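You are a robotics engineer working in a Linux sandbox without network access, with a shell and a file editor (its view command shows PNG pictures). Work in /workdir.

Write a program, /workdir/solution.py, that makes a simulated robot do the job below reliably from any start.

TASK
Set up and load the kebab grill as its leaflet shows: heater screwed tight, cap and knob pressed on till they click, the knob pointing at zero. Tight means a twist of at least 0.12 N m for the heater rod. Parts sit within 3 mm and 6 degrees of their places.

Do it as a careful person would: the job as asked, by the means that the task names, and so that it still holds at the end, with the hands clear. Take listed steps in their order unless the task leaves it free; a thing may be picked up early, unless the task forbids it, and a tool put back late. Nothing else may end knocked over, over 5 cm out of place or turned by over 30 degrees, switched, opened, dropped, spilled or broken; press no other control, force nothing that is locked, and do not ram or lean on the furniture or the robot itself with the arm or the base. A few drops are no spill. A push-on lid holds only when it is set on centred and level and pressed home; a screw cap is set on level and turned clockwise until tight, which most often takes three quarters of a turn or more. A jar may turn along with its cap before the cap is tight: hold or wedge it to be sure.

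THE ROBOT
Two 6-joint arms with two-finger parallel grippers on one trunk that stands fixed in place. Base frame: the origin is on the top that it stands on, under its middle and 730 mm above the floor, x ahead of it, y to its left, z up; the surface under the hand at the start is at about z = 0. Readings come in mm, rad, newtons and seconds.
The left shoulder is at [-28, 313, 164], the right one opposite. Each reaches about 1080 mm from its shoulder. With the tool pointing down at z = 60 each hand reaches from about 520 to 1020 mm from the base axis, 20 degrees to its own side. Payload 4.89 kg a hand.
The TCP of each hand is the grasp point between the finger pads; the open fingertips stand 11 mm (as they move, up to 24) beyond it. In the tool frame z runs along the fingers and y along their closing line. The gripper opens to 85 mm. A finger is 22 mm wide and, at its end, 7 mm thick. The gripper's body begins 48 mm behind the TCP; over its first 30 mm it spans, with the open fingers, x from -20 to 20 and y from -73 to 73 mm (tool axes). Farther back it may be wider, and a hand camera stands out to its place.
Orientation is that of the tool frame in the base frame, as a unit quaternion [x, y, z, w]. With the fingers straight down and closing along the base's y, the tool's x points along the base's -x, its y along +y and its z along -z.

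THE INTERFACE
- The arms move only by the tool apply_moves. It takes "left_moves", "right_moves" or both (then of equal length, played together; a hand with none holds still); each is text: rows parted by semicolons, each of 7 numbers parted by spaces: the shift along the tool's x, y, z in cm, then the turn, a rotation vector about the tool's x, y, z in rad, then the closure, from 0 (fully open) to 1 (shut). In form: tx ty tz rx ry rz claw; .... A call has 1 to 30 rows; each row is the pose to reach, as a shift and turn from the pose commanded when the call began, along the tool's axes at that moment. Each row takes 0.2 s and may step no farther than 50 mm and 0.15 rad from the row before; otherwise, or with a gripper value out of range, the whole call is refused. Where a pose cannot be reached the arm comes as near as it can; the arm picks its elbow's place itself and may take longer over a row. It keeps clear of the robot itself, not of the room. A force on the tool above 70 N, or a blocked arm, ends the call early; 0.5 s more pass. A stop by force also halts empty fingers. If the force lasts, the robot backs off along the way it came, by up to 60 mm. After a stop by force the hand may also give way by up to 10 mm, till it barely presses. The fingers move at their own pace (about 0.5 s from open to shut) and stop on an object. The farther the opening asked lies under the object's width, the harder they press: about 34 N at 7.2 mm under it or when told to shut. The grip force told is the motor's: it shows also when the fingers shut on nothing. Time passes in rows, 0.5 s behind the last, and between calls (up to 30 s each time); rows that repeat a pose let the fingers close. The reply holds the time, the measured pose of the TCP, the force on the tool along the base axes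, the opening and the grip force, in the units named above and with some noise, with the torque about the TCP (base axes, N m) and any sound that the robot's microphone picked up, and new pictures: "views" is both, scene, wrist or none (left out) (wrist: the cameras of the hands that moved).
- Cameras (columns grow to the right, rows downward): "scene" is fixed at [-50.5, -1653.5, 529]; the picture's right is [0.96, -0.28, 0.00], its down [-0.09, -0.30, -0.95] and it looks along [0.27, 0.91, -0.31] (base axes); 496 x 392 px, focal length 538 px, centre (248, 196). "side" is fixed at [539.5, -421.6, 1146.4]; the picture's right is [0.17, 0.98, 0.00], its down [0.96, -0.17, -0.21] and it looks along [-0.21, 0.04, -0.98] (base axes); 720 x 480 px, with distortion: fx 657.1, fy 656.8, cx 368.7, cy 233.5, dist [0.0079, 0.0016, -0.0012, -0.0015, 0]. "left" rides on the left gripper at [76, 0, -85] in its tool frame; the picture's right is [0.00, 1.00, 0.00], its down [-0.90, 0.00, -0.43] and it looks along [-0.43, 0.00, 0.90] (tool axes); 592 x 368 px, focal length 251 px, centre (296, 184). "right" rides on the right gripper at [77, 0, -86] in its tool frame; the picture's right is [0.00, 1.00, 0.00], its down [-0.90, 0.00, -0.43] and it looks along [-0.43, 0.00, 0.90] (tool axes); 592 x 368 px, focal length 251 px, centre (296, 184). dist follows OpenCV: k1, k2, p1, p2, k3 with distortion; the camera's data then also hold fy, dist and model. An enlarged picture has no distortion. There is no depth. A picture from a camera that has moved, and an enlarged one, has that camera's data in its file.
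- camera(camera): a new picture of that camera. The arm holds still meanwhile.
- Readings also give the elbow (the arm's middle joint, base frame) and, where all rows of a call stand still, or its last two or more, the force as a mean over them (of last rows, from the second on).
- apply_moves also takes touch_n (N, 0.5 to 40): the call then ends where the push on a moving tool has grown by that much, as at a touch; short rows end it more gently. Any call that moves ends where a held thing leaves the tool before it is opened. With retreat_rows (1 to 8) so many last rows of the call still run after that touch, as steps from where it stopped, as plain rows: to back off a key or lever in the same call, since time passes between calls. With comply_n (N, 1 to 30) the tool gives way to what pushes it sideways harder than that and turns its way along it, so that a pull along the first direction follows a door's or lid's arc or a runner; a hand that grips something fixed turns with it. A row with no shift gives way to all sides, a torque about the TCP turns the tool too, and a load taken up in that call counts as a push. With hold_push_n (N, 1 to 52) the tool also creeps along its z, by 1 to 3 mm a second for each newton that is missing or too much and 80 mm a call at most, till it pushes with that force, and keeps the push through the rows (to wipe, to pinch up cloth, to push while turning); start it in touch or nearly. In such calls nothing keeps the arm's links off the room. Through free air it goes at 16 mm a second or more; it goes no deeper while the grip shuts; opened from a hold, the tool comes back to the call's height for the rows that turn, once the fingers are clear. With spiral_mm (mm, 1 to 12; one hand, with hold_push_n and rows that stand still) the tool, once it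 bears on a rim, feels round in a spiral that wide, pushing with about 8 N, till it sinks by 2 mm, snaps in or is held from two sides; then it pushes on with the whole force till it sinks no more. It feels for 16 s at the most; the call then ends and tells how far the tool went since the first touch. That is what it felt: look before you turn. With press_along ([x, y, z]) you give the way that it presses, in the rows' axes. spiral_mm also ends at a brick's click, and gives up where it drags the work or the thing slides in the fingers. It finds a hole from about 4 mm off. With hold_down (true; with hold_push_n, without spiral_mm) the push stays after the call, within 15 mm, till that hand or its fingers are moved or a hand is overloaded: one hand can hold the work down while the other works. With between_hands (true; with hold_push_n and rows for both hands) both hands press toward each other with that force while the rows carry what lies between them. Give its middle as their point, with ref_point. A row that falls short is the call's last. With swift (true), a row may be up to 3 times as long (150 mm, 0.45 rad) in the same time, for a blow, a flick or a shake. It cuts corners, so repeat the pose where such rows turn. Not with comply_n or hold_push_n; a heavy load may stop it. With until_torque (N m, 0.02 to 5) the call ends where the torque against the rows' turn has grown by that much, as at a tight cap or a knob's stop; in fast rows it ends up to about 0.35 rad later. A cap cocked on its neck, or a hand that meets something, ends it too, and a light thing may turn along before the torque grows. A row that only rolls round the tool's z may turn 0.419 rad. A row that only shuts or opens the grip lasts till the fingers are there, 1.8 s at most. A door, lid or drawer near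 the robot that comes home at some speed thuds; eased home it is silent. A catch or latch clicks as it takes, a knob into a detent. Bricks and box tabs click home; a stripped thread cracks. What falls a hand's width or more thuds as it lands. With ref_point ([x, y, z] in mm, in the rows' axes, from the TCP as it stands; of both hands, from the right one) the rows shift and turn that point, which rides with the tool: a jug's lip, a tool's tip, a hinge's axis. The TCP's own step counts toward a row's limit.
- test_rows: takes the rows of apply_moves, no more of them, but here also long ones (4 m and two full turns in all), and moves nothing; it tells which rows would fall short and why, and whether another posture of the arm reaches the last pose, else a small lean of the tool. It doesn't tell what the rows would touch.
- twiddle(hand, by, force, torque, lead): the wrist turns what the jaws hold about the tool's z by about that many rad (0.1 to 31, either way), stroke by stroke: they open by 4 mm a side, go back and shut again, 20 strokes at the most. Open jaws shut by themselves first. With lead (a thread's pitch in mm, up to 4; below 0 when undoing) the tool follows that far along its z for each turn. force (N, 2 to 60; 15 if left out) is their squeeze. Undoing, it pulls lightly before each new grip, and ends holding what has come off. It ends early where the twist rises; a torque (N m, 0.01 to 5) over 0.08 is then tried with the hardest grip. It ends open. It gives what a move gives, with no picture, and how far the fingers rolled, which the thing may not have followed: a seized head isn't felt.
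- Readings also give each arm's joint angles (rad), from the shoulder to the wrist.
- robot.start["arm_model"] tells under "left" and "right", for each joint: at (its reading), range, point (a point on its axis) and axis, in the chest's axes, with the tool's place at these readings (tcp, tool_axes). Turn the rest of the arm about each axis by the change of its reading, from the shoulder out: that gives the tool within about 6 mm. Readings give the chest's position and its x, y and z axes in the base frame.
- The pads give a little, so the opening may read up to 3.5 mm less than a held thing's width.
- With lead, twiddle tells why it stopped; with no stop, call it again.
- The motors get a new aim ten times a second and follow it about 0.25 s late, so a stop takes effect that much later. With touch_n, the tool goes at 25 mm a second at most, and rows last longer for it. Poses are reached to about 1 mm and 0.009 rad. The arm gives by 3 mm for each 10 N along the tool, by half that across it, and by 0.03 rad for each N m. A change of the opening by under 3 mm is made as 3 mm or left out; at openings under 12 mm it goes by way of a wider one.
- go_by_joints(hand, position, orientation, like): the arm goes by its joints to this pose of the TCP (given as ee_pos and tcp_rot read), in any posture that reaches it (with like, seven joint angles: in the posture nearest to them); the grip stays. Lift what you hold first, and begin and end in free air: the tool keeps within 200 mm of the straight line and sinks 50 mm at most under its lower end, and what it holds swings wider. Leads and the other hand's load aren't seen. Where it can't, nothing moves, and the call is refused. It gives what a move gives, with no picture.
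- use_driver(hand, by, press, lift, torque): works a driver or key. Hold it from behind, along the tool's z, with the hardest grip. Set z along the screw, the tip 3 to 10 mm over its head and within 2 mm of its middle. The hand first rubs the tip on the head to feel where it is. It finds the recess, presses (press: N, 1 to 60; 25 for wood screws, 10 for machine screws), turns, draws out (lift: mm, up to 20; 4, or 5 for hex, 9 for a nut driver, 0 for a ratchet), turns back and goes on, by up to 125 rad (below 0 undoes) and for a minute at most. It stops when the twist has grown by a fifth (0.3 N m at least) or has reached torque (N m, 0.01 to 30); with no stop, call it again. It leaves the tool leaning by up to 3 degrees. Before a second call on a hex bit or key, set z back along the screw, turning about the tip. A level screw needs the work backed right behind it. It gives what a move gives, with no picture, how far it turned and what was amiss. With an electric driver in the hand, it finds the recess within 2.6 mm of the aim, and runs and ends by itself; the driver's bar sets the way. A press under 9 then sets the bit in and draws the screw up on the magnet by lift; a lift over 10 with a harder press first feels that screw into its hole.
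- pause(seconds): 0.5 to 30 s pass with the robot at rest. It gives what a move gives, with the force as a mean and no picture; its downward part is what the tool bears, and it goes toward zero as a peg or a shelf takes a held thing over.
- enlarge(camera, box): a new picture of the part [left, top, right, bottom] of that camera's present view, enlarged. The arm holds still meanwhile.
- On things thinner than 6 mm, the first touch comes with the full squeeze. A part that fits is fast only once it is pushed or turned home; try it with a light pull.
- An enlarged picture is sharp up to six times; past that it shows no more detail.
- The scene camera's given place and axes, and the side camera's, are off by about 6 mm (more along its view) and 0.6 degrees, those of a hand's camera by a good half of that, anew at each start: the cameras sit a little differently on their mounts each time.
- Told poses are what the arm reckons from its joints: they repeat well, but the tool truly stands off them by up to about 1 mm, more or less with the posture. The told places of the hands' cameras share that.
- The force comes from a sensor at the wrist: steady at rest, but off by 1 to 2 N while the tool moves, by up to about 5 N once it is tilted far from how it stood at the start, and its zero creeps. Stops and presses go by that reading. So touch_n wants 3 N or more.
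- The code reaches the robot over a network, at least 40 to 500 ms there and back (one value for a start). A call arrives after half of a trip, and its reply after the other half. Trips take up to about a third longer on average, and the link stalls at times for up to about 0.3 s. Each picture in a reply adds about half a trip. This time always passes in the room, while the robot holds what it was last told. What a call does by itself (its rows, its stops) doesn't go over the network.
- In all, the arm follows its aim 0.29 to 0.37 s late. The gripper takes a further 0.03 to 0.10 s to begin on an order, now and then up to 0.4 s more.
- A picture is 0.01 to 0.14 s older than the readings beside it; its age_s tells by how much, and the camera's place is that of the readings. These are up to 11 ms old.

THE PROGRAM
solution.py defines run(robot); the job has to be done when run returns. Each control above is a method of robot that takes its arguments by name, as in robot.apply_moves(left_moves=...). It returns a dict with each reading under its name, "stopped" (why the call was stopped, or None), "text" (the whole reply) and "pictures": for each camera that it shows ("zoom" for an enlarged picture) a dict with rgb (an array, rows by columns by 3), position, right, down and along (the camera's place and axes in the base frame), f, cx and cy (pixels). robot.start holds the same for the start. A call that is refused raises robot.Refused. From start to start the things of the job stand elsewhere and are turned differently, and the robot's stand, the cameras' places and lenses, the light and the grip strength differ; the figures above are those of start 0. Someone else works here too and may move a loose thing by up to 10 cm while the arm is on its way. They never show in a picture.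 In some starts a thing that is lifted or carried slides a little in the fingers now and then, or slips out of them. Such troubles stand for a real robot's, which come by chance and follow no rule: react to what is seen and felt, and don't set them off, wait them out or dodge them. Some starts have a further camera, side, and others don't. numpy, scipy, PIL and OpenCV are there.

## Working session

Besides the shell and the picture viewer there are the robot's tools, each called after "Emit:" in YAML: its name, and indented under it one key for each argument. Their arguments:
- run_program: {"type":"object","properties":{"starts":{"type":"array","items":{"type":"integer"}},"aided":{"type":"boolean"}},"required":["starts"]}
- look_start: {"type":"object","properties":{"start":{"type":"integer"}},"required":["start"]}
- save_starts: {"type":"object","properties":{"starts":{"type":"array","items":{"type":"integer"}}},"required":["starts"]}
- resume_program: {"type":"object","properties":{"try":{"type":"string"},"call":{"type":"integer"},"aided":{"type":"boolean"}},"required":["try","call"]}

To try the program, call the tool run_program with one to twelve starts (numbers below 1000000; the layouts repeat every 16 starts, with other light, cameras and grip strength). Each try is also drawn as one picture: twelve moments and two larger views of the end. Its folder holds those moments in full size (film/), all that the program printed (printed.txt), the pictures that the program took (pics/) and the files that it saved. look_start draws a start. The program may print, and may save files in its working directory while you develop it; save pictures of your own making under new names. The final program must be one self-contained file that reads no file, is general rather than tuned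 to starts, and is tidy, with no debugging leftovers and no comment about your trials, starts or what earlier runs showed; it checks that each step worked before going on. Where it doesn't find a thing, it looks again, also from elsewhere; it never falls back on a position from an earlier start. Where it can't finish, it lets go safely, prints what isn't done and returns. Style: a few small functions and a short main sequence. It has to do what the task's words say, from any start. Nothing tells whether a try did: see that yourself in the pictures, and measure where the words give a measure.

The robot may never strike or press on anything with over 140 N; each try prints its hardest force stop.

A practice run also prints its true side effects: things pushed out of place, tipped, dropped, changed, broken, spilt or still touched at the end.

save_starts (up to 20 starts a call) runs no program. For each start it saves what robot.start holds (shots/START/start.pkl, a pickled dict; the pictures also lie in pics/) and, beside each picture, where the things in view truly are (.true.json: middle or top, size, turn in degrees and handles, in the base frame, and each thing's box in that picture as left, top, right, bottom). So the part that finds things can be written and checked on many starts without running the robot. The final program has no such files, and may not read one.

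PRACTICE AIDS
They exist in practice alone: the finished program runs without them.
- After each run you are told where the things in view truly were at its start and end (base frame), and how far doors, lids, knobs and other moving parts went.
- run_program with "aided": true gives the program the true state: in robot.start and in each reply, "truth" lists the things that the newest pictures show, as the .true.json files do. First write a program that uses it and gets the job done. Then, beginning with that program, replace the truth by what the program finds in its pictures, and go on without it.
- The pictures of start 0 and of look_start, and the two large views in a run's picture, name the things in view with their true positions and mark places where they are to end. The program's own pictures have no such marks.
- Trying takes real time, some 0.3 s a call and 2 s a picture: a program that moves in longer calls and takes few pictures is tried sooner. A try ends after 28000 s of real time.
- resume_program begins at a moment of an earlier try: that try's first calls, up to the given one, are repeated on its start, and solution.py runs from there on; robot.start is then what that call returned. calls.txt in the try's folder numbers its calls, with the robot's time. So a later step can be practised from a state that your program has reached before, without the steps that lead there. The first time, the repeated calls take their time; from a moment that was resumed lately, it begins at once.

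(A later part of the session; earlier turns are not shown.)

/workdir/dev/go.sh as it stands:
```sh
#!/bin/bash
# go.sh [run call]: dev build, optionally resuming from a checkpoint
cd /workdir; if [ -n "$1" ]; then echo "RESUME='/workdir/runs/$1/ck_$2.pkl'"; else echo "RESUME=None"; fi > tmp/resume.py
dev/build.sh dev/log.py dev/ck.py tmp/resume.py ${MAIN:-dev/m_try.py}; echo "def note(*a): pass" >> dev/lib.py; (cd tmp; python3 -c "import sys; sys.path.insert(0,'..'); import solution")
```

```bash
cd /workdir; cat src/55_survey.py src/60_plan.py
```

```text
# ---------------------------------------------------------------- taking stock

def find_grill(world):
    """Raises both hands and finds the grill in what they see, from other places if need be."""
    for arm in world.arms:
        arm.glide(shift(100 * Z) @ arm.T, 30)
        arm.grip(0)
        arm.strength = arm.read('gripper_force')
        note('strength',arm.strength)
        arm.grip(85)
    for more in (0, 0.4, -0.4):
        for arm in world.arms:
            arm.travel(np.array([arm.q[0] + more, 0.05, 0.9, 0.95, np.pi / 2, arm.q[0] + more]))
        views = [arm.photo() for arm in world.arms]
        spots = grid(np.arange(200, 560, 8), np.arange(-800, 400, 8), [0])
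        fits = [refine(p, views, 12, 0.08, free=(1, 1, 0, 0, 0, 1)) for view in views for p in search(GRILL, [np.eye(4)], spots, [view], 2, 8)]
        world.grill = max(fits, key=lambda fit: fit.score)
        if world.grill.score > 0.14:
            world.grill.placed = True
            world.parts = [world.grill]
            world.bounds[1, 1] = max(world.grill.middle[1] + 900, 540)
            return
    raise Trouble('the grill was not found')


def calibrate(world, arm):
    """Finds how an arm's camera sits on its mount, from views of the grill from all round."""
    views, middle = [], at(world.grill.T) + PLATE * Z
    for k in range(5):
        wanted = turn(Z, 2.5 * k) @ turn(Y, rad(20)) @ turn(Z, -1.25 * k) @ DOWN
        views += world.look(middle, 230 + 110 * (k % 2), [390], [arm], 0,
                            lambda sights: 12 * norm(rotvec(inv(wanted) @ sights), axis=1))
    arm.mount = mount_error(views, world.grill)
    return views


def usual_box(world, kind):
    """Where a kind is likely to lie: the skewers right of the grill, the other parts left of it."""
    y = world.grill.middle[1]
    return [(0, y - 600), (640, y + 200)] if kind is SKEWER else [(-40, y + 40), (690, y + 620)]


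def survey(world):
    """Maps the table, calibrates both cameras and takes stock of the parts."""
    find_grill(world)
    pairs, y = [], world.grill.middle[1]
    for offset in (390, 130, -130, -390):
        arm = world.left if offset > 0 and y < -300 else world.right
        if arm is world.right:
            world.left.rest()
        middle = np.array([330, y + offset, 0])
        views = world.look(middle, 560, [None, 780], [arm], 70, lambda s: 12 * (1 + s[:, 2, 2]) + 8 * (1 - abs(s[:, 0, 0])))
        pairs += [(*views[::2], middle), (*views[1::2], middle)]
    views = [view for pair in pairs for view in pair[:2]]
    world.scan(pairs)
    world.take_stock(list(STOCK)[:-1], views, usual_box(world, CUP))
    close = calibrate(world, world.right) + calibrate(world, world.left)
    for view in views + close:
        view.T = view.told @ getattr(world, view.side).mount
    world.grill.T = refine(world.grill, close, 10, 0.05, free=(1, 1, 0, 0, 0, 1), rounds=6).T
    world.parts = [world.grill]
    world.scan(pairs)
    for kind in STOCK:
        world.take_stock([kind], views, usual_box(world, kind))
    return views


# ---------------------------------------------------------------- planning a part's way

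@dataclass
class Hold:
    """A family of grips across a part's axis; in each list the best comes first."""
    width: float                # between the pads
    levels: tuple               # how far along the part the pads reach
    tilts: tuple                # of the tool against the part, in degrees; above 0 the camera is low
    beyond: tuple = (11.5,)     # how far the pads reach past the part's axis
    play: tuple = (16,)         # how much wider than the part the hand opens
    cost: float = 0

    def styles(self):
        """Rows of level, tilt, beyond, play, width and cost."""
        choices = self.levels, rad(self.tilts), self.beyond, self.play
        costs = self.cost + grid(*(np.arange(len(values)) for values in choices)) @ (0.2, 0.4, 0.5, 1)
        return np.c_[grid(*choices), np.full(len(costs), self.width), costs]


@dataclass
class Handling:
    """How a kind is seated; the first hold is the one for that, the others only serve to move it."""
    seats: np.ndarray           # in the grill's frame
    mouth: float                # how far above its seat the part meets the grill
    force: float                # of the grip
    holds: list


ACROSS, BACKWARDS = (90, -90, 65, -65), (115, -115, 135, -135)
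HANDLING = {
    HEATER: Handling(shift([PLATE * Z]), 12, 50, [
        Hold(25.6, (116,), (0, 20, -20, 45, -45)), Hold(25.6, (112,), ACROSS, (9, 6)), Hold(20.4, (65, 40), ACROSS, (9, 6))]),
    TUBE: Handling(shift([PLATE * Z]), 146, 35, [
        Hold(46.4, (106,), (0, 20, -20, 45, -45, 55), (13,)), Hold(46.4, (57, 85, 25), ACROSS + BACKWARDS, (12, 7), (16, 8))]),
    CAP: Handling(shift([CAP_LEVEL * Z]), 12, 50, [
        Hold(22.2, (8,), (0, 15, -15, 30, -30)), Hold(22.2, (8,), (45, -45, 65, -65), (9,))]),
    CUP: Handling(shift(PEGS + PLATE * Z), 26, 28, [
        Hold(52, (8,), (12, 20, 0, 30, -20, -35), play=(14, 8)), Hold(52, (4,), (45, -45, 60, -60), (9,), (14, 8))]),
    SKEWER: Handling(shift(PEGS + PLATE * Z), 26, 22, [
        Hold(16, (145,), (40, 34), (12, 9.5), (14, 7)), Hold(16, (145, 155), ACROSS, (11, 8), (14, 7)),
        Hold(28.8, (75, 60, 90, 45, 102), ACROSS + BACKWARDS[:2], (11, 7, 4), (12, 6), 1)]),
    KNOB: Handling(shift([32.5 * Z - SHAFT_OUT * X]), 10, 50, [
        Hold(26, (3,), (0, 15, -15, 30, -30, 45, -45, 60, -60), (10.5,), (16, 8)), Hold(26, (-2,), ACROSS, (10,), (16, 8))])}
RISE, CUP_DROP = 75, 11


@dataclass
class Leg:
    """One carry: the arm, the tool's pose in the part's frame, the openings on and around it, and the part's goal."""
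    cost: float
    arm: Arm
    grip: np.ndarray
    width: float
    opening: float
    goal: np.ndarray


class Grips:
    """Some ways to hold a part: `poses` of the tool in the part's frame, by style and by spin around the part."""

    def __init__(self, styles):
        level, tilt, beyond, play, self.widths, self.costs = styles.T
        sin, cos = np.sin(tilt), np.cos(tilt)
        tips = np.c_[np.sign(tilt) * (beyond - 11 * np.abs(cos)), 0 * tilt, level + 11 * np.abs(sin) * np.sign(cos)]
        poses = shift(tips) @ DOWN @ turn(Y, -tilt) @ shift(np.outer(-fingertip(self.widths), Z))
        self.styles, self.poses, self.openings = styles, turn(Z, circle(24)) @ poses[:, None], self.widths + play

    def rate(self, world, arm, T, top):
        """The cost of each grip for a part at T, for a hand that comes down from `top` above; infinite where it cannot."""
        tools = T @ self.poses
        rises = np.r_[0, 12, np.linspace(30, top, int(top / 35) + 1)]
        reach = shift(np.outer(fingertip(self.widths) - fingertip(self.openings), Z))
        q = joints_for(arm.side, shift(np.outer(rises, Z))[:, None, None] @ tools @ reach[:, None])
        low, high = arm.yaw_range(arm.yaw_towards(world.grill.middle), world.solids())
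        usable = (np.abs(np.diff(q, axis=0)).max((0, 3)) < 0.5) & (tools[..., 2, 2] < 0.1) & (np.abs(tools[..., 2, 1]) < 0.55)
        usable &= (low < q[0, ..., 0]) & (q[0, ..., 0] < high)
        strain = (((q[0] - LIMITS.mean(1)) / np.ptp(LIMITS, axis=1) * 2) ** 4).sum(-1)
        costs = np.where(usable, 2 * strain + self.costs[:, None], np.inf)
        for tool in arm.bumps:
            costs += 8 * (norm(tools - tool, axis=-2)[..., 1:] < (0.4, 0.3, 15)).all(-1)
        distance = world.obstacles(arm)
        for level, opening in product(q, np.unique(self.openings)):
            chosen = np.isfinite(costs) & (self.openings == opening)[:, None]
            gaps, radii = arm.gaps(level[chosen], distance, opening)
            crowding = np.exp(-np.maximum(gaps, 0) / (2 + 0.25 * radii)) @ np.sqrt(radii) / 12
            costs[chosen] += np.where(gaps.min(1) > 0.3, crowding, np.inf)
        return costs

    def rate_all(self, world, T, top=RISE):
        return np.stack([self.rate(world, arm, T, top) for arm in world.arms])

    def leg(self, world, start, end, goal, keyed=False):
        """The cheapest carry, from the costs at its two ends; a keyed part may not spin at its goal."""
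        totals = start + (end if keyed else end.min(-1, keepdims=True))
        arm, style, spin = np.unravel_index(totals.argmin(), totals.shape)
        more = 0 if keyed else circle(24)[end[arm, style].argmin()] - circle(24)[spin]
        return Leg(totals.min(), world.arms[arm], self.poses[style, spin], self.widths[style], self.openings[style],
                   goal @ turn(Z, more))


def hover_height(kind):
    return HANDLING[kind].mouth + 22


def seat_costs(world, kind, seat):
    """The grips with which a kind is seated, and their costs at a seat."""
    grips, drop = Grips(HANDLING[kind].holds[0].styles()), CUP_DROP if kind is CUP else 0
    return grips, grips.rate_all(world, shift(drop * Z) @ seat, max(hover_height(kind), RISE))


def direct_leg(world, part, seat):
    grips, end = seat_costs(world, part.kind, seat)
    return grips.leg(world, grips.rate_all(world, part.T), end, seat, part.kind is KNOB)


def free_places(world, part):
    """Poses in which a part could be put down on level ground, well clear of all else, roughly the nearest first."""
    kind, middle = part.kind, world.grill.middle
    attitudes = [] if kind in (SKEWER, HEATER) else list(turn(Z, circle(12 if kind in (KNOB, TUBE) else 1)))
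    attitudes += list(lying(kind, 12)) if kind in (SKEWER, HEATER) or kind in (KNOB, TUBE) and not part.upright else []
    spots = grid(np.arange(130, 560, 30), middle[1] + np.arange(-540, 560, 30), [0])
    poses = (shift(spots)[:, None] @ np.array(attitudes)).reshape(-1, 4, 4)
    spheres = Part(kind, np.eye(4)).spheres()
    centres = apply(poses, spheres[:, :3])
    rim = (centres[:, :, None] + (spheres[0, 3] + 8) * apply(turn(Z, circle(4)), X[None])[:, 0]).reshape(len(poses), -1, 3)
    heights = np.maximum(np.maximum(world.floor.height(rim), world.room.height(rim)), 0)
    others = np.vstack([MAST, FEET] + [other.solids() for other in world.besides(part)])
    level = np.flatnonzero((np.ptp(heights, axis=1) < 1) & (heights[:, 0] <= world.BOARD))
    level = level[cylinder_distance(centres[level], others).min(1) > spheres[0, 3] + 20]
    poses = shift(np.outer(heights[level, 0], Z)) @ poses[level]
    unsure = ~np.isfinite(world.ground[tuple(np.moveaxis((rim[level, :, :2] - world.CORNER) / 4, -1, 0).astype(int))]).all(1)
    way = norm(at(poses @ kind.middle) - part.middle, axis=1) + norm(at(poses @ kind.middle) - middle, axis=1)
    return poses[np.argsort(way + 400 * unsure + 400 * rng.random(len(way)))]


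def relay_leg(world, part, seat):
    """The cheapest carry to a free place from where the part can be taken to its seat."""
    seating, end = seat_costs(world, part.kind, seat)
    moving = Grips(np.vstack([hold.styles() for hold in HANDLING[part.kind].holds]))
    start = moving.rate_all(world, part.T)
    best = np.argsort(start.min((0, 2)))[:16]
    moving, start, legs = Grips(moving.styles[best]), start[:, best], []
    for place in free_places(world, part)[:150] if np.isfinite(start).any() and np.isfinite(end).any() else ():
        place = place if place[2, 2] > 0.5 else pointing(axis_of(place), at(place))
        second = seating.leg(world, seating.rate_all(world, place), end, seat, part.kind is KNOB)
        if second.cost < np.inf:
            first = moving.leg(world, start, moving.rate_all(world, place), place, part.kind is KNOB)
            first.cost += second.cost
            legs += [first] if first.cost < np.inf else []
        if len(legs) >= 10:
            break
    if not legs:
        raise Trouble(f'no way to move the {part.kind.name}')
    return min(legs, key=lambda leg: leg.cost)


def burden(world, part):
    """How much of the other loose parts lies on top of a part."""
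    solids = part.solids()
    points = np.linspace(solids[:, :3], solids[:, 3:6], 4)[None] + np.outer([12, 24, 36], Z)[:, None, None]
    others = np.vstack([MAST] + [other.solids() for other in world.besides(part) if not other.placed])
    return (cylinder_distance(points, others) < 0.5 * solids[:, 6] + 1).any(0).sum()
```

```bash
cd /workdir; cat src/70_hand.py src/80_steps.py
```

```text
# ---------------------------------------------------------------- handling a part

def fit_closely(world, part, views):
    """A part's pose from close views; one that nearly stands or lies flat on the table or a board is taken to do so."""
    swing = 0.2 if part.kind in (SKEWER, CUP, CAP, KNOB) else 0.06
    fit = refine(part, views, 9, swing, world.besides(part), rounds=6)
    kind, stands, lies = part.kind, fit.T[2, 2] > np.cos(rad(7)), abs(fit.T[2, 2]) < 0.06
    T = pointing(Z, fit.middle, fit.T[:3, 0]) if stands else pointing(axis_of(fit.T) * (1, 1, 1 - lies), fit.middle)
    T, bottom = T @ inv(kind.middle), fit.middle[2] - (kind.length / 2 if stands else kind.radius)
    ground = world.BOARD * (bottom > 5.5)
    note('z',bottom)
    if (stands or lies) and -8 < bottom < 14:
        level = Part(kind, shift((ground - bottom) * Z) @ T)
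        T = refine(level, views, 3, 0.02, world.besides(part), (1, 1, 0, 0, 0, lies), shift(level.middle), 3).T
    return Part(kind, T, fit.score)


def from_aside(turns):
    """A wish to look straight down at first, and from another side with every turn after that."""
    wanted = axis_of(turn(Z, 2.4 * turns) @ turn(Y, 0.35 * (turns > 0)) @ DOWN)
    return lambda sights: 20 * (1 - axis_of(sights) @ wanted)


def inspect(world, part):
    """Measures a loose part and the ground around it from close by; a part that is not there is struck off."""
    kind = part.kind
    middle = at(part.T @ shift(0.65 * kind.length * Z))
    views = world.look(middle, 250, [330 if kind.length > 100 else 220], wish=from_aside(part.tries - 1))
    fit = fit_closely(world, part, views)
    note('inspect', kind.name, at(fit.T), axis_of(fit.T), fit.score, 'moved', norm(fit.middle - part.middle))
    if fit.score < STOCK[kind][1]:
        world.lose(part)
        world.mirages.append(part)
        raise Trouble(f'a {kind.name} is not where it was seen')
    part.T, part.score = fit.T, fit.score
    world.scan_closely(*views, middle)
    if kind is KNOB:
        find_mark(world, part, views)


def find_mark(world, knob, views):
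    """Turns the knob's frame to its red mark, looking at either end of one that lies."""
    for end in (0, 1, -1):
        if end:
            wanted = unit(end * axis_of(knob.T) + 1.4 * Z)
            views = world.look(knob.middle, 220, [150], base=0, wish=lambda sights: 20 * (1 + axis_of(sights) @ wanted))
        T = with_mark(knob, views)
        if T is not None:
            knob.T = T if T[2, 2] > 0.8 else pointing(axis_of(T), at(T))
            return
    raise Trouble("the knob's mark does not show")


def reach_for(world, part, leg):
    """Checks from above that the part is still there, and takes the open hand down around it."""
    arm = leg.arm
    if leg.cost == np.inf:
        raise Trouble(f'the {part.kind.name} is out of reach')
    arm.other.rest()
    arm.grip(leg.opening)
    arm.travel(joints_for(arm.side, shift(RISE * Z) @ part.T @ leg.grip))
    view = arm.photo(part.outline(), 110)
    seen = refine(part, [view], 4, 0.03, world.besides(part), (1, 1, 0, 0, 0, not part.upright), shift(part.middle))
    note('check', part.kind.name, seen.score, seen.middle - part.middle)
    if seen.score < 0.7 * STOCK[part.kind][1] or norm(seen.middle - part.middle) > 5:
        raise Trouble(f'the {part.kind.name} has been moved')
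    part.T = seen.T
    if not arm.glide(shift(20 * Z) @ part.T @ leg.grip, 5, touch_n=6)['stopped']:
        arm.glide(part.T @ leg.grip, 2, touch_n=4)
    if norm(at(arm.T) - at(part.T @ leg.grip)) > 4:
        arm.bumps.append(part.T @ leg.grip)
        raise Trouble(f'the fingers met something beside the {part.kind.name}')
    return arm


def pick_up(world, part, leg):
    arm = reach_for(world, part, leg)
    arm.close_on(leg.width, HANDLING[part.kind].force)
    grasp = inv(arm.T) @ part.T
    arm.held, arm.grasp = part, pointing(axis_of(grasp) * (1, 0, 1), at(grasp) * (1, 0, 1), grasp[:3, 0])
    check_grip(arm)
    arm.glide(shift(15 * Z) @ arm.T, 5)
    arm.glide(shift(RISE * Z) @ part.T @ leg.grip, 15)
    check_grip(arm)


def in_hand(arm):
    return -4.5 < arm.read('opening') - arm.width < 3 and arm.read('gripper_force') > 4


def check_grip(arm):
    if not in_hand(arm):
        raise Trouble(f'the {arm.held.kind.name} is not in the hand')


def let_go(arm, opening, rise=RISE):
    """Opens the hand and takes it up; gives the part that it held."""
    part = arm.held
    if part:
        part.T, arm.held = arm.holding().T, None
    arm.grip(opening)
    arm.glide(shift(rise * Z) @ arm.T, 12)
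    return part


def put_down(arm, tool, opening):
    """Sets the held part down, with the tool at about a pose."""
    arm.travel(joints_for(arm.side, shift(RISE * Z) @ tool))
    check_grip(arm)
    if not arm.glide(shift(18 * Z) @ tool, 5, touch_n=5)['stopped']:
        arm.glide(shift(-1 * Z) @ tool, 1.5, touch_n=3)
    let_go(arm, opening)


def fit_in_hand(arm, view):
    """The held part's pose: much as it was gripped, unless the view clearly says that it has slid."""
    held, frame = arm.holding(), arm.T @ shift(10 * Z)
    firm = refine(held, [view], 1.5, 0.02, (), (1, 0.6, 0.1, 0.2, 1 if held.kind is SKEWER else 0.3, 0.1), frame, 3, 0.2)
    slid = refine(held, [view], 8, 0.15, (), (1, 0.15, 1, 0.05, 1, 0.05), frame, 7, 0.2)
    for p in (firm,slid): note('  hand',p.score,(at(p.T)-at(held.T))@arm.T[:3,:3],np.degrees(rotvec(p.T@inv(held.T))@arm.T[:3,:3]))
    return slid if slid.score > 1.15 * firm.score else firm


def line_up(world, arm, seat, height):
    """Brings the held part to a height right above its seat, by views of both; gives the tool's pose at the seat."""
    kind = arm.held.kind
    for _ in range(4):
        check_grip(arm)
        pegs = apply(world.grill.T, PEGS + PEG_TOP * Z)
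        pegs = pegs[np.argsort(norm(pegs - at(world.grill.T @ seat) + 60 * arm.T[:3, 0], axis=1))[:2]]
        view = arm.photo(np.vstack([arm.holding().outline(), at(world.grill.T @ seat), pegs]), 150)
        held = fit_in_hand(arm, view)
        others = [part for part in world.parts if part is not arm.held and part is not world.grill]
        grill = Part(READY_GRILL if kind is SKEWER else GRILL, world.grill.T)
        grill = refine(grill, [view], 4, 0.01, others + [held], (1, 1, 0, 0, 0, 1), grill.T)
        note('line_up', kind.name, 'grill', grill.score, at(grill.T) - at(world.grill.T))
        if min(held.score, grill.score) < 0.1:
            raise Trouble(f'the {kind.name} or its seat does not show')
        arm.grasp = inv(arm.T) @ held.T
        world.move_grill(grill.T)
        goal = world.grill.T @ seat
        goal = goal if kind is KNOB else pointing(Z, at(goal), held.T[:3, 0])
        change = goal @ inv(held.T)
        off, tool = norm((at(held.T) - at(goal))[:2]), goal @ inv(arm.grasp)
        steady(arm, shift(height * Z) @ tool)
        if off < 3 and norm(rotvec(change)) < 0.04:
            return tool
    raise Trouble(f'the {kind.name} could not be lined up')


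def steady(arm, tool):
    """Takes the tool to a pose, and corrects what it still lacks, as it counts at the held part's lower end."""
    for _ in range(3):
        if arm.glide(tool, 6, touch_n=8)['stopped']:
            raise Trouble(f'the {arm.held.kind.name} met something')
        if norm(at((arm.T - tool) @ arm.grasp)[:2]) < 0.4:
            break


def lower(arm, tool, depth=0.0, force=5):
    """Lowers the tool gently towards a pose, or a depth beyond it; gives how far above it the tool has stopped."""
    gap = (at(arm.T) - at(tool))[2]
    while gap + depth > 0.5:
        gap = max(gap - 55, -depth)
        if arm.glide(shift(gap * Z) @ tool, 2, touch_n=force)['stopped']:
            break
    return (at(arm.T) - at(tool))[2]


def press(arm, force, rows=2, **options):
    """Pushes straight down with a force."""
    return arm.play(np.zeros((rows, 6)), hold_push_n=force, press_along=(-arm.T[2, :3]).tolist(), **options)


# ---------------------------------------------------------------- the leaflet's steps

def seat_heater(world, arm, seat):
    """Sets the heater on its thread, makes sure that the thread has caught, and screws it tight."""
    tool = line_up(world, arm, seat, 19)
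    note('gap',lower(arm, tool, -8))
    press(arm, 8)
    if axis_of(arm.T)[2] < -0.995:
        arm.play(np.outer(np.linspace(0.2, 1, 5), np.eye(6)[5]) * min(1.6, 2.8 - abs(arm.q[5])), hold_push_n=6)
        here = arm.T
        if not arm.glide(shift(5 * Z) @ here, 1, touch_n=6)['stopped']:
            raise Trouble("the heater's thread has not caught")
        arm.glide(here)
    else:
        heater = let_go(arm, 45)
        grips = Grips(HANDLING[HEATER].holds[0].styles()[:1])
        costs = grips.rate_all(world, heater.T)
        arm = reach_for(world, heater, grips.leg(world, costs, costs, heater.T))
    for _ in range(4):
        reply = world.call('twiddle', hand=arm.side, by=20, force=25, torque=TIGHT, lead=2.4)
        arm.closure = 1 - arm.read('opening') / 85
        if 'rose to the torque' in reply['text']:
            return arm
    raise Trouble('the heater does not come tight')


def seat_tube(world, arm, seat):
    """Lowers the tube over the heater and then over the socket."""
    lower(arm, line_up(world, arm, seat, 160), -19)
    tool = line_up(world, arm, seat, 19)
    if lower(arm, tool, 2) > 4:
        press(arm, 10, spiral_mm=4)
    expect_depth(arm, tool, 3)
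    return arm


def seat_by_pressing(world, arm, seat):
    """Sets the cap or the knob on its pin and presses it on."""
    tool = line_up(world, arm, seat, HANDLING[arm.held.kind].mouth + 7)
    note('gap',lower(arm, tool, 2))
    reply = press(arm, 48, spiral_mm=4)
    note('gap',(at(arm.T) - at(tool))[2], {k:v for k,v in reply.items() if not k.startswith(('left','right','chest','text','pict'))})
    press(arm, 2)
    expect_depth(arm, tool, 3)
    return arm


def seat_cup(world, arm, seat):
    """Lowers a cup over its peg until the fingers are just above the other cups."""
    tool = line_up(world, arm, seat, HANDLING[CUP].mouth + 6)
    if lower(arm, tool, -CUP_DROP, 3) > CUP_DROP + 4:
        press(arm, 8, spiral_mm=4)
    expect_depth(arm, tool, CUP_DROP + 4)
    return arm


def seat_skewer(world, arm, seat):
    """Lowers a skewer's point into its peg."""
    tool = line_up(world, arm, seat, HANDLING[SKEWER].mouth + 7)
    lower(arm, tool, 12, 3)
    expect_depth(arm, tool, 10)
    return arm


def expect_depth(arm, tool, most):
    note('depth',(at(arm.T) - at(tool)))
    if (at(arm.T) - at(tool))[2] > most:
        raise Trouble(f'the {arm.held.kind.name} does not go down')


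TIGHT = 0.2
SEATING = {HEATER: seat_heater, TUBE: seat_tube, CAP: seat_by_pressing, CUP: seat_cup, SKEWER: seat_skewer, KNOB: seat_by_pressing}


def misfit(world, part, seat):
    """How far a part is from a seat, as a share of what is allowed."""
    local = inv(world.grill.T @ seat) @ part.T
    angle = norm(rotvec(local)) if part.kind is KNOB else np.arccos(min(local[2, 2], 1))
    return max(norm(at(local)) / 3, angle / rad(6))


def confirm(world, arm, part, seat):
    """Looks whether a part sits in its place, and notes it as placed if it does."""
    goal = Part(part.kind, world.grill.T @ seat)
    view = arm.photo(goal.outline(), 120)
    fit = refine(goal, [view], 6, 0.06, world.besides(part), (0.1, 0.1, part.kind is not SKEWER, 1, 1, 0), goal.T, 5)
    note('confirm', part.kind.name, fit.score, at(fit.T) - at(goal.T), np.degrees(rotvec(inv(goal.T) @ fit.T)))
    if part.kind is KNOB:
        T = with_mark(fit, [view])
        note('mark', None if T is None else np.degrees(rotvec(inv(goal.T) @ T)))
    part.T, part.placed = goal.T, True


def install(world, part, leg, seat):
    """Carries a part to its seat, seats it and lets go."""
    arm, hover = leg.arm, hover_height(part.kind)
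    pick_up(world, part, leg)
    arm.travel(joints_for(arm.side, shift(hover * Z) @ leg.goal @ leg.grip))
    for attempt in range(3):
        try:
            arm = SEATING[part.kind](world, arm, seat)
            break
        except Trouble as trouble:
            note('again:', trouble)
            if not (arm.held and in_hand(arm)):
                raise
            arm.glide(shift(Z * max(0, hover - (arm.holding().T - world.grill.T @ seat)[2, 3])) @ arm.T, 6)
            if attempt == 2:
                raise
    let_go(arm, leg.opening, 60)
    confirm(world, arm, part, seat)


def set_aside(world, part, seat):
    leg = relay_leg(world, part, seat)
    note('relay', leg.cost, leg.arm.side, axis_of(leg.grip), at(leg.goal), axis_of(leg.goal))
    pick_up(world, part, leg)
    put_down(leg.arm, leg.goal @ leg.grip, leg.opening)


def open_seats(world, kind):
    """The seats of a kind that are still empty, those far from the shoulders and the waiting parts first."""
    taken = [at(part.T) for part in world.all(kind) if part.placed]
    seats = [s for s in HANDLING[kind].seats if all(norm(at(world.grill.T @ s) - place) > 20 for place in taken)]
    busy = [[arm.base for arm in world.arms], [part.middle for part in world.loose(kind)] or [world.grill.middle]]
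    return sorted(seats, key=lambda s: -np.dot([norm(at(world.grill.T @ s) - places, axis=1).min() for places in busy], (3, 1)))


def on_the_grill(world):
    """The loose parts that reach over the grill's plate."""
    room = cylinder(at(world.grill.T) + PLATE * Z, at(world.grill.T) + 250 * Z, 106)[None]
    return [part for part in world.parts if not part.placed and cylinder_distance(part.spheres()[:, :3], room).min() < 0]


def look_for(world, kind, hints, most):
    """Searches the table for a missing part, in so many places at most, beginning near the hints."""
    places = grid(np.arange(60, 600, 170), world.grill.middle[1] + np.arange(-660, 700, 220), [0])
    places = sorted([*(np.multiply(hints, (1, 1, 0))), *places], key=lambda p: norm((p - hints)[:, :2], axis=1).min())
    count = len(world.all(kind))
    for middle in places[:most] if count < STOCK[kind][0] else ():
        try:
            views = world.look(middle, 380, [600], wish=from_aside(world.searches))
        except Trouble:
            continue
        world.take_stock([kind], views, middle[:2] + [[-190], [190]])
        note('look_for', kind.name, middle, [(at(p.T).round(), axis_of(p.T).round(2), p.score) for p in world.all(kind)[count:]])
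        if len(world.all(kind)) > count:
            return
    world.searches += 1


def next_part(world, kind):
    """The loose part to be moved next: one that is in the way, else one of the kind that lies free and handy."""
    while world.lost:
        part = world.lost.pop()
        look_for(world, part.kind, [part.middle], 5)
    if not world.loose(kind):
        middle = np.r_[np.mean(usual_box(world, kind), 0), 0]
        look_for(world, kind, [middle] + [arm.base + 110 * unit(middle - arm.base) for arm in world.arms], 30)
    choice = on_the_grill(world) or world.loose(kind)
    if not choice:
        raise Trouble(f'a {kind.name} was not found')
    least = min((part.tries, burden(world, part)) for part in choice)
    choice = [part for part in choice if (part.tries, burden(world, part)) == least]
    return min(choice, key=lambda part: norm(part.middle - world.grill.middle))


def advance(world, kind):
    """Does the next thing towards filling a seat of a kind."""
    part = next_part(world, kind)
    seat = open_seats(world, part.kind)[0]
    part.tries += 1
    inspect(world, part)
    leg = direct_leg(world, part, world.grill.T @ seat)
    note('leg', leg.cost, leg.arm.side, axis_of(leg.grip), leg.opening)
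    if part.kind is kind and leg.cost < np.inf:
        install(world, part, leg, seat)
    else:
        set_aside(world, part, world.grill.T @ seat)
        part.tries -= 1


def recover(world):
    """Empties the hands and takes them up; a part that is still held goes back to where it was taken from."""
    for arm in world.arms:
        if arm.held and in_hand(arm):
            put_down(arm, arm.held.T @ inv(arm.grasp), arm.read('opening') + 12)
        elif arm.held:
            world.lose(let_go(arm, max(arm.read('opening'), arm.width) + 8))
        elif at(arm.T)[2] < 250:
            arm.glide(shift(RISE * Z) @ arm.T, 12)


def fill(world, kind):
    """Fills all seats of a kind; gives up after many moves that have filled none."""
    idle = 0
    while open_seats(world, kind):
        left = len(open_seats(world, kind))
        try:
            recover(world) if idle else None
            advance(world, kind)
        except Trouble as trouble:
            note('!!', trouble)
            if idle > 12:
                raise
        idle = idle + 1 if len(open_seats(world, kind)) == left else 0
```

```bash
cd /workdir; dev/go.sh; cat dev/log.py dev/ck.py dev/lg.sh dev/data.py dev/why.py dev/grips.py
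```

```text
import time as _time, re as _re
_LOG=open('log.txt','w')
def note(*a):
    print(*[np.round(x,2).tolist() if isinstance(x,(np.ndarray,float)) else x for x in a],file=_LOG,flush=True)
class Logged:
    def __init__(self,robot): self.r,self.start,self.Refused,self.n=robot,robot.start,robot.Refused,0
    def __getattr__(self,name):
        def call(**k):
            self.n+=1
            side=next((s for s in('left','right') if s+'_moves' in k),k.get('hand',k.get('camera')))
            opts={a:b for a,b in k.items() if not a.endswith('_moves') and a not in('hand','camera','views')}
            try: r=getattr(self.r,name)(**k)
            except self.Refused as e:
                self.n-=1; note('REFUSED',name,e); raise
            line=f'#{self.n} {name} {side or ""} {opts or ""}'
            if side and side+'_ee_pos' in r:
                rows=k.get(side+'_moves','').split(';')
                line+=f" rows={len(rows)} last=[{' '.join('%.2f'%float(v) for v in rows[-1].split())}] t={r['clock']} p={r[side+'_ee_pos']} q={[round(v,2) for i,v in enumerate(r[side+'_joint angles']) if i!=2]} F={r[side+'_ft_force']} M={r[side+'_torque']} o={r[side+'_opening']} g={r[side+'_gripper_force']}"
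            known=('left joints','right joints','clock','left_','right_','chest','pictures','picture')
            rest=[l for l in r.get('text','').split('\n') if l.strip() and not l.startswith(known)] if name not in('camera','enlarge') else []
            note(line,'|',' / '.join(rest)[:500])
            return r
        return call
import pickle
KINDS={k.name:k for k in [GRILL,*STOCK]}
def dump(w,name,extra=None):
    d={k:v for k,v in w.__dict__.items() if k not in('robot','room','floor','arms','left','right','parts','grill','mirages','lost')}
    d['readings']={k:v for k,v in w.readings.items() if k not in('pictures',)}
    for k in('parts','mirages','lost'): d[k]=[{**p.__dict__,'kind':p.kind.name} for p in getattr(w,k)]
    d['armstate']=[(a.mount,a.closure,a.strength) for a in w.arms]; d['extra']=extra; k=w.votes>=2; d['points']=(w.points[k]*10).astype(np.int16); d['votes']=w.votes[k].astype(np.int8); d['ground']=w.ground.astype(np.float16)
    pickle.dump(d,open(name,'wb'))
def restore(name,robot=None):
    d=pickle.load(open(name,'rb')); w=World.__new__(World); w.__dict__.update(d); w.robot=robot
    w.points=w.points/(10. if w.points.dtype==np.int16 else 1.); w.votes=w.votes.astype(float); w.ground=w.ground.astype(float)
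    w.left,w.right=w.arms=[Arm(w,'left'),Arm(w,'right')]
    for a,(m,c,*s) in zip(w.arms,d['armstate']): a.mount,a.closure,a.strength=m,c,(s or [50])[0]
    w.searches=d.get('searches',0)
    for k in('parts','mirages','lost'): setattr(w,k,[Part(**{**p,'kind':KINDS[p['kind']]}) if isinstance(p,dict) else Part(KINDS[p[0]],*p[1:]) for p in d.get(k,[])])
    w.grill=w.parts[0]
    if robot: w.readings.update(robot.start)
    w.map_room(); return w
#!/bin/bash
# usage: lg.sh run from [to]   compact log
awk -v a=$2 -v b=${3:-99999} '/^#/{n=substr($1,2)+0} n>=a&&n<=b' /workdir/runs/$1/log.txt | grep -v -E '^#[0-9]+ (pause|enlarge|camera)' | sed -E "s/apply_moves //; s/ t=[0-9.]+//; s/ q=\[[^]]*\]//; s/ last=\[[^]]*\]//; s/, /,/g; s/ \| *$//" | cut -c1-${W:-330}
import sys,glob,pickle,json,time; sys.path.insert(0,'/workdir/dev')
from lib import *
from PIL import Image
np.set_printoptions(precision=2,suppress=True,linewidth=160)
def mk(d):
    v=View.__new__(View); v.__dict__.update(d); v.cache={}; return v
def survey_views(s):
    f=sorted(glob.glob(f'/workdir/runs/01[01]_start{s}/views.pkl'))[-1]
    d=pickle.load(open(f,'rb'))
    return {k:([mk(x) for x in v] if k=='first' else (v[0],[mk(x) for x in v[1]])) for k,v in d.items()}
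def truth(s):
    th={}
    for f in glob.glob(f'/workdir/shots/{s}/pics/*.true.json'):
        for t in json.load(open(f))['things']: th[(t['name'],tuple(t['centre']))]=t
    return list(th.values())
def tile(ims,cols):
    H=max(i.shape[0] for i in ims); W=max(i.shape[1] for i in ims); rows=-(-len(ims)//cols)
    m=np.zeros((rows*H,cols*W,3),np.uint8)
    for k,im in enumerate(ims): m[k//cols*H:k//cols*H+im.shape[0],k%cols*W:k%cols*W+im.shape[1]]=im
    return m
def show(im,name='m'): Image.fromarray(im).save(f'/workdir/tmp/{name}.png')
def overlay(view,parts,scale=1,color=(0,255,255),paints=False,dens=2):
    im=cv2.resize(view.rgb,None,fx=scale,fy=scale,interpolation=cv2.INTER_CUBIC)
    for p in parts:
        m=p.kind.marks(apply(inv(p.T),at(view.T)[None])[0],dens)
        uv=((view.project(apply(p.T,m[:,:3]))+0.5)*scale).astype(int)
        for (u,v),c in zip(uv,m[:,7]):
            if 0<=u<im.shape[1] and 0<=v<im.shape[0] and (c<0 or paints): im[v,u]=color if c<0 else (255,255,0)
    return im
def tiltof(T): return round(float(np.degrees(np.arccos(np.clip(T[2,2],-1,1)))))
def f(x,n=0): return np.round(np.asarray(x,float),n).astype(int if n==0 else float).tolist()
def load(run):
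    d=pickle.load(open(f'/workdir/runs/{run}/views.pkl','rb'))
    return {k:([mk(x) for x in v] if isinstance(v,list) else v) for k,v in d.items()}
def _hide(self,parts):
    if not hasattr(self,'robot'):
        self.base=self.hidden.copy(); self.robot=np.zeros((0,4))
    _h(self,parts)
    if hasattr(self,'base'): self.hidden|=self.base
_h=View.hide; View.hide=_hide
exec(open('/workdir/dev/ck.py').read())
def world(run,first=True):
    fs=sorted(glob.glob(f'/workdir/runs/{run}/ck_*.pkl'),key=lambda s:int(s.split('_')[-1][:-4]))
    w=restore(fs[0] if first is True else fs[-1] if first is False else f'/workdir/runs/{run}/ck_{first}.pkl')
    return w,[mk(x) for x in w.extra or []]
def pic(run,n,w,side,opening=85):
    fn=glob.glob(f'/workdir/runs/{run}/pics/{n:03d}_*.png')[0]; j=json.load(open(fn[:-4]+'.json'))
    j['rgb']=np.array(Image.open(fn).convert('RGB')); arm=getattr(w,side)
    v=View(j,arm,np.zeros((0,4))); v.tool=v.told@inv(CAMERA); h=hand_spheres(opening)
    v.robot=np.c_[apply(v.tool,h[:,:3]),h[:,3]]; v.hide(()); return v
import re
def picfile(run,n):
    calls=[int(m[1]) for l in open(f'/workdir/runs/{run}/log.txt') if (m:=re.match(r'#(\d+) (enlarge|camera)',l))]
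    fs=sorted(glob.glob(f'/workdir/runs/{run}/pics/*.png'),key=lambda s:int(s.split('/')[-1].split('_')[0]))
    fs=fs[len(fs)-len(calls):]
    return next(x for c,x in zip(calls,fs) if c>=n)
def img(run,n): return np.array(Image.open(picfile(run,n)).convert('RGB'))
def pic(run,n,w,side,opening=85):
    fn=picfile(run,n); j=json.load(open(fn[:-4]+'.json'))
    j['rgb']=img(run,n); arm=getattr(w,side)
    v=View(j,arm,np.zeros((0,4))); v.tool=v.told@inv(CAMERA); h=hand_spheres(opening)
    v.robot=np.c_[apply(v.tool,h[:,:3]),h[:,3]]; v.hide(()); return v
def before(run,n):
    ns=sorted(int(s.split('_')[-1][:-4]) for s in glob.glob(f'/workdir/runs/{run}/ck_*.pkl'))
    return world(run,max(k for k in ns if k<n))[0]
def qat(run,n):
    l=next(l for l in open(f'/workdir/runs/{run}/log.txt') if l.startswith(f'#{n} ')); return np.array(eval(re.search(r' q=(\[[^]]*\])',l)[1]))
from data import *
def why(w,part,holds=slice(None),T=None,top=RISE,arms=None,n=4):
    g=Grips(np.vstack([h.styles() for h in HANDLING[part.kind].holds[holds]])); T=part.T if T is None else T
    for arm in arms or w.arms:
        tools=T@g.poses; rises=np.r_[0,12,np.linspace(30,top,int(top/35)+1)]
        reach=shift(np.outer(fingertip(g.widths)-fingertip(g.openings),Z))
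        q=joints_for(arm.side,shift(np.outer(rises,Z))[:,None,None]@tools@reach[:,None])
        low,high=arm.yaw_range(arm.yaw_towards(w.grill.middle),w.solids())
        down=(tools[...,2,2]<0.1)&(np.abs(tools[...,2,1])<0.55)
        ik=down&(np.abs(np.diff(q,axis=0)).max((0,3))<0.5); yaw=ik&(low<q[0,...,0])&(q[0,...,0]<high)
        print(arm.side,'down',down.sum(),'ik',ik.sum(),'yaw',yaw.sum(),f([low,high],2))
        srcs={'self':lambda p:np.full(p.shape[:-1],1e3),'table':lambda p:p[...,2].copy(),'floor':w.floor.distance,'room':w.room.distance,
              'other':lambda p:cylinder_distance(p,arm.other.cylinders(arm.other.resting())),'mast':lambda p:cylinder_distance(p,MAST)}
        for i,p in enumerate(w.parts):
            if norm(p.middle-at(T))<500: srcs[f'{p.kind.name}{i}'+('*' if p is part else '')]=(lambda s:lambda x:cylinder_distance(x,s))(p.solids())
        rows=[]
        S,K=np.nonzero(yaw); D=w.obstacles(arm); c=[arm.gaps(q[:,s,k],D,g.openings[s])[0].min() for s,k in zip(S,K)]
        for s,k in [(S[i],K[i]) for i in np.argsort(c)[::-1][:n]]:
            r={name:arm.gaps(q[:,s,k],d,g.openings[s])[0] for name,d in srcs.items()}
            bad={name:(round(float(v.min()),1),int(v.min(0).argmin())) for name,v in r.items() if v.min()<1.5 and (name=='self' or v.min()<r['self'].min())}
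            rows.append((min(v.min() for v in r.values()),f(axis_of(tools[s,k]),2),f(g.styles[s,:5]*[1,57.3,1,1,1]),bad))
        for r in sorted(rows,key=lambda r:-r[0])[:n]: print('   ',round(r[0],1),*r[1:])
def floormap(w,c,half=200,sc=2):
    g=grid(np.arange(half,-half,-1/sc),np.arange(half,-half,-1/sc)); P=np.c_[g+c[:2],np.zeros(len(g))]; n=2*half*sc
    h=ndimage.map_coordinates(w.ground,((P[:,:2]-w.CORNER)/4).T,order=0).reshape(n,n); r=w.room.height(P).reshape(n,n)
    im=cv2.applyColorMap(np.uint8(np.clip((np.nan_to_num(h)+5)*4,0,255)),cv2.COLORMAP_TURBO)[...,::-1].copy(); im[np.isnan(h)]=60
    im[r>0]=(im[r>0]*0.5+np.minimum(r[r>0],250)[:,None]*[0.5,0,0.5]).astype(np.uint8)
    for p in w.parts:
        for s in p.solids():
            a,b=[tuple(((half-(x[:2]-c[:2]))*sc)[::-1].astype(int).tolist()) for x in (s[:3],s[3:6])]
            if p.upright: cv2.circle(im,a,int(s[6]*sc),(255,255,255),1)
            else:
                d=unit(np.cross(s[3:6]-s[:3],Z))*s[6]
                cv2.polylines(im,[np.array([((half-(x[:2]-c[:2]))*sc)[::-1] for x in (s[:3]+d,s[3:6]+d,s[3:6]-d,s[:3]-d)]).astype(np.int32)],True,(255,255,255),1)
    return im
def near(w,c): return min(w.parts[1:],key=lambda p:norm((p.middle-np.r_[c,0][:3])[:2]))
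import sys,re
for run in sys.argv[1:]:
    kind=None; cur=None; out={}
    for l in open(f'/workdir/runs/{run}/log.txt'):
        if l.startswith('inspect'): kind=l.split()[1]
        m=re.search(r'^#(\d+).* o=([\d.]+) g=([\d.]+)',l)
        if m and 'apply' in l:
            n,o,g=int(m[1]),float(m[2]),float(m[3])
            if g>5:
                if cur is None: cur=[]; out.setdefault(kind,[]).append((n,cur))
                cur.append((o,g))
            else: cur=None
    print(run)
    for k,v in out.items(): print(' ',k,' '.join(f'#{n}:{c[0][0]}>{min(o for o,g in c)}/{max(g for o,g in c):.0f}' for n,c in v))
```

Emit:
run_program:
  starts: [0,2,5,9]

```text
start 0: the program ran to its end; ended at 1696 s after 749 calls; force stops 0; side effects: none; picture: runs/027_start0/film.png
truly, at the start (base frame, mm): grill base middle [333.0, -430.0, 38.0], turned -92.0 degrees; drip cup middle [240.0, -243.0, 19.0], turned 90.0 degrees; lamb skewer middle [145.0, -753.0, 17.0], turned 135.0 degrees; drip cup middle [481.0, 47.0, 9.0], turned 11.0 degrees; lamb skewer middle [357.0, -692.0, 16.0], turned -149.0 degrees; drip cup middle [41.0, -205.0, 9.0], turned 142.0 degrees; lamb skewer middle [225.0, -494.0, 35.0], turned -116.0 degrees; drip cup middle [320.0, -188.0, 19.0], turned -97.0 degrees; lamb skewer middle [254.0, -531.0, 40.0], turned 6.0 degrees; drip cup middle [240.0, -100.0, 19.0], turned 90.0 degrees; lamb skewer middle [168.0, -674.0, 22.0], turned 126.0 degrees; drip cup middle [316.0, -101.0, 19.0], turned 90.0 degrees; lamb skewer middle [473.0, -596.0, 15.0], turned -34.0 degrees; drip cup middle [155.0, -206.0, 9.0], turned 5.0 degrees; lamb skewer middle [143.0, -564.0, 15.0], turned 25.0 degrees; drip cup middle [218.0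, -24.0, 19.0], turned -119.0 degrees
truly, at the end (base frame, mm): grill base middle [334.0, -427.0, 38.0], turned -91.0 degrees; drip cup middle [434.0, -457.0, 59.0], turned 38.0 degrees; lamb skewer middle [145.0, -753.0, 17.0], turned 135.0 degrees; drip cup middle [299.0, -398.0, 59.0], turned -92.0 degrees; lamb skewer middle [549.0, 26.0, 15.0], turned -90.0 degrees; drip cup middle [340.0, -359.0, 59.0], turned -127.0 degrees; lamb skewer middle [490.0, -72.0, 17.0], turned 114.0 degrees; drip cup middle [435.0, -401.0, 59.0], turned 178.0 degrees; lamb skewer middle [352.0, -664.0, 20.0], turned -34.0 degrees; drip cup middle [337.0, -495.0, 59.0], turned 109.0 degrees; lamb skewer middle [436.0, -401.0, 139.0], turned -18.0 degrees; drip cup middle [396.0, -360.0, 59.0], turned 13.0 degrees; lamb skewer middle [100.0, -129.0, 15.0], turned -1.0 degrees; drip cup middle [394.0, -497.0, 59.0], turned -153.0 degrees; lamb skewer middle [268.0, -942.0, 27.0], turned 123.0 degrees; drip cup middle [298.0, -455.0, 59.0], turned -15.0 degrees
749 the right arm was held up: stopped in row 12 (right hand): the held thing left the tool; the commanded pose is now the measured one [748]

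start 2: the program ran to its end; ended at 2433 s after 1045 calls; force stops 0; side effects: none; picture: runs/027_start2/film.png
truly, at the start (base frame, mm): grill base middle [343.0, -395.0, 38.0], turned -90.0 degrees; drip cup middle [527.0, -42.0, 9.0], turned -68.0 degrees; lamb skewer middle [403.0, -654.0, 15.0], turned -58.0 degrees; drip cup middle [318.0, -211.0, 19.0], turned 171.0 degrees; lamb skewer middle [352.0, -853.0, 15.0], turned 175.0 degrees; drip cup middle [163.0, -201.0, 9.0], turned -67.0 degrees; lamb skewer middle [227.0, -607.0, 29.0], turned 75.0 degrees; drip cup middle [73.0, -84.0, 9.0], turned 143.0 degrees; lamb skewer middle [148.0, -593.0, 15.0], turned -30.0 degrees; drip cup middle [237.0, -82.0, 19.0], turned 90.0 degrees; lamb skewer middle [401.0, -609.0, 15.0], turned -71.0 degrees; drip cup middle [444.0, 95.0, 9.0], turned 4.0 degrees; lamb skewer middle [153.0, -752.0, 15.0], turned -143.0 degrees; drip cup middle [181.0, 15.0, 14.0], turned 4.0 degrees; lamb skewer middle [163.0, -819.0, 15.0], turned 59.0 degrees; drip cup middle [313.0, -11.0, 19.0], turned 90.0 degrees
truly, at the end (base frame, mm): grill base middle [344.0, -392.0, 38.0], turned -93.0 degrees; drip cup middle [408.0, -327.0, 59.0], turned 152.0 degrees; lamb skewer middle [408.0, -322.0, 139.0], turned -117.0 degrees; drip cup middle [443.0, -426.0, 59.0], turned -10.0 degrees; lamb skewer middle [401.0, -459.0, 139.0], turned 132.0 degrees; drip cup middle [445.0, -369.0, 59.0], turned -170.0 degrees; lamb skewer middle [450.0, -366.0, 139.0], turned -64.0 degrees; drip cup middle [351.0, -325.0, 59.0], turned -73.0 degrees; lamb skewer middle [310.0, -415.0, 139.0], turned 157.0 degrees; drip cup middle [401.0, -464.0, 59.0], turned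 -137.0 degrees; lamb skewer middle [347.0, -465.0, 139.0], turned 120.0 degrees; drip cup middle [309.0, -363.0, 59.0], turned -153.0 degrees; lamb skewer middle [355.0, -327.0, 139.0], turned 27.0 degrees; drip cup middle [307.0, -420.0, 59.0], turned -81.0 degrees; lamb skewer middle [313.0, -360.0, 139.0], turned 41.0 degrees; drip cup middle [345.0, -461.0, 59.0], turned 177.0 degrees
done 1045 [489, 680]

start 5: the program ran to its end; ended at 2660 s after 1199 calls; force stops 0; side effects: none; picture: runs/027_start5/film.png
truly, at the start (base frame, mm): grill base middle [336.0, -399.0, 38.0], turned -89.0 degrees; drip cup middle [237.0, -225.0, 19.0], turned 90.0 degrees; lamb skewer middle [401.0, -579.0, 15.0], turned 82.0 degrees; drip cup middle [528.0, -88.0, 9.0], turned 102.0 degrees; lamb skewer middle [308.0, -605.0, 31.0], turned -107.0 degrees; drip cup middle [237.0, -154.0, 19.0], turned 90.0 degrees; lamb skewer middle [389.0, -650.0, 16.0], turned -55.0 degrees; drip cup middle [109.0, -307.0, 9.0], turned -160.0 degrees; lamb skewer middle [207.0, -717.0, 25.0], turned -179.0 degrees; drip cup middle [306.0, -27.0, 19.0], turned 41.0 degrees; lamb skewer middle [165.0, -542.0, 15.0], turned -22.0 degrees; drip cup middle [138.0, -210.0, 9.0], turned 97.0 degrees; lamb skewer middle [276.0, -724.0, 51.0], turned 138.0 degrees; drip cup middle [15.0, -115.0, 9.0], turned 107.0 degrees; lamb skewer middle [223.0, -529.0, 23.0], turned -35.0 degrees; drip cup middle [420.0, 70.0, 9.0], turned -75.0 degrees
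truly, at the end (base frame, mm): grill base middle [338.0, -398.0, 38.0], turned -89.0 degrees; drip cup middle [439.0, -425.0, 59.0], turned 16.0 degrees; lamb skewer middle [338.0, -330.0, 139.0], turned 0.0 degrees; drip cup middle [398.0, -329.0, 59.0], turned -28.0 degrees; lamb skewer middle [394.0, -332.0, 139.0], turned 109.0 degrees; drip cup middle [439.0, -369.0, 59.0], turned 61.0 degrees; lamb skewer middle [279.0, -941.0, 35.0], turned -91.0 degrees; drip cup middle [303.0, -370.0, 59.0], turned -150.0 degrees; lamb skewer middle [398.0, -462.0, 139.0], turned -59.0 degrees; drip cup middle [343.0, -467.0, 59.0], turned 116.0 degrees; lamb skewer middle [438.0, -367.0, 139.0], turned 30.0 degrees; drip cup middle [400.0, -466.0, 59.0], turned -105.0 degrees; lamb skewer middle [438.0, -421.0, 139.0], turned -14.0 degrees; drip cup middle [304.0, -427.0, 59.0], turned -26.0 degrees; lamb skewer middle [345.0, -462.0, 139.0], turned 154.0 degrees; drip cup middle [342.0, -330.0, 59.0], turned 153.0 degrees
1199 no free way for the right arm [274, 291, 446, 487, 568, 589, 629, 1181, 1181, 1181, 1181, 1181, 1190, 1199]

start 9: the program ran to its end; ended at 2692 s after 1237 calls; force stops 0; side effects: none; picture: runs/027_start9/film.png
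truly, at the start (base frame, mm): grill base middle [342.0, -495.0, 38.0], turned -90.0 degrees; drip cup middle [237.0, -325.0, 19.0], turned 90.0 degrees; lamb skewer middle [293.0, -948.0, 15.0], turned -70.0 degrees; drip cup middle [335.0, -336.0, 19.0], turned -170.0 degrees; lamb skewer middle [183.0, -858.0, 21.0], turned -132.0 degrees; drip cup middle [88.0, -191.0, 9.0], turned -100.0 degrees; lamb skewer middle [185.0, -568.0, 15.0], turned -139.0 degrees; drip cup middle [451.0, -11.0, 9.0], turned 27.0 degrees; lamb skewer middle [260.0, -830.0, 25.0], turned 80.0 degrees; drip cup middle [342.0, -23.0, 9.0], turned -54.0 degrees; lamb skewer middle [382.0, -777.0, 19.0], turned 128.0 degrees; drip cup middle [313.0, -182.0, 19.0], turned 90.0 degrees; lamb skewer middle [417.0, -710.0, 15.0], turned 121.0 degrees; drip cup middle [148.0, -312.0, 9.0], turned -113.0 degrees; lamb skewer middle [89.0, -624.0, 15.0], turned -154.0 degrees; drip cup middle [131.0, -86.0, 9.0], turned 108.0 degrees
truly, at the end (base frame, mm): grill base middle [344.0, -492.0, 38.0], turned -90.0 degrees; drip cup middle [445.0, -465.0, 59.0], turned 75.0 degrees; lamb skewer middle [309.0, -469.0, 139.0], turned -139.0 degrees; drip cup middle [444.0, -522.0, 59.0], turned 130.0 degrees; lamb skewer middle [345.0, -426.0, 139.0], turned 0.0 degrees; drip cup middle [406.0, -425.0, 59.0], turned 152.0 degrees; lamb skewer middle [443.0, -522.0, 139.0], turned 0.0 degrees; drip cup middle [308.0, -465.0, 59.0], turned -48.0 degrees; lamb skewer middle [406.0, -429.0, 139.0], turned 14.0 degrees; drip cup middle [308.0, -521.0, 59.0], turned 37.0 degrees; lamb skewer middle [347.0, -562.0, 139.0], turned 0.0 degrees; drip cup middle [349.0, -561.0, 59.0], turned 179.0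 degrees; lamb skewer middle [310.0, -517.0, 139.0], turned -37.0 degrees; drip cup middle [404.0, -562.0, 59.0], turned 102.0 degrees; lamb skewer middle [444.0, -462.0, 139.0], turned 31.0 degrees; drip cup middle [349.0, -424.0, 59.0], turned -42.0 degrees
1237 the knob has been moved [180, 879, 961, 1015, 1025, 1035, 1154, 1212, 1225, 1237]
```

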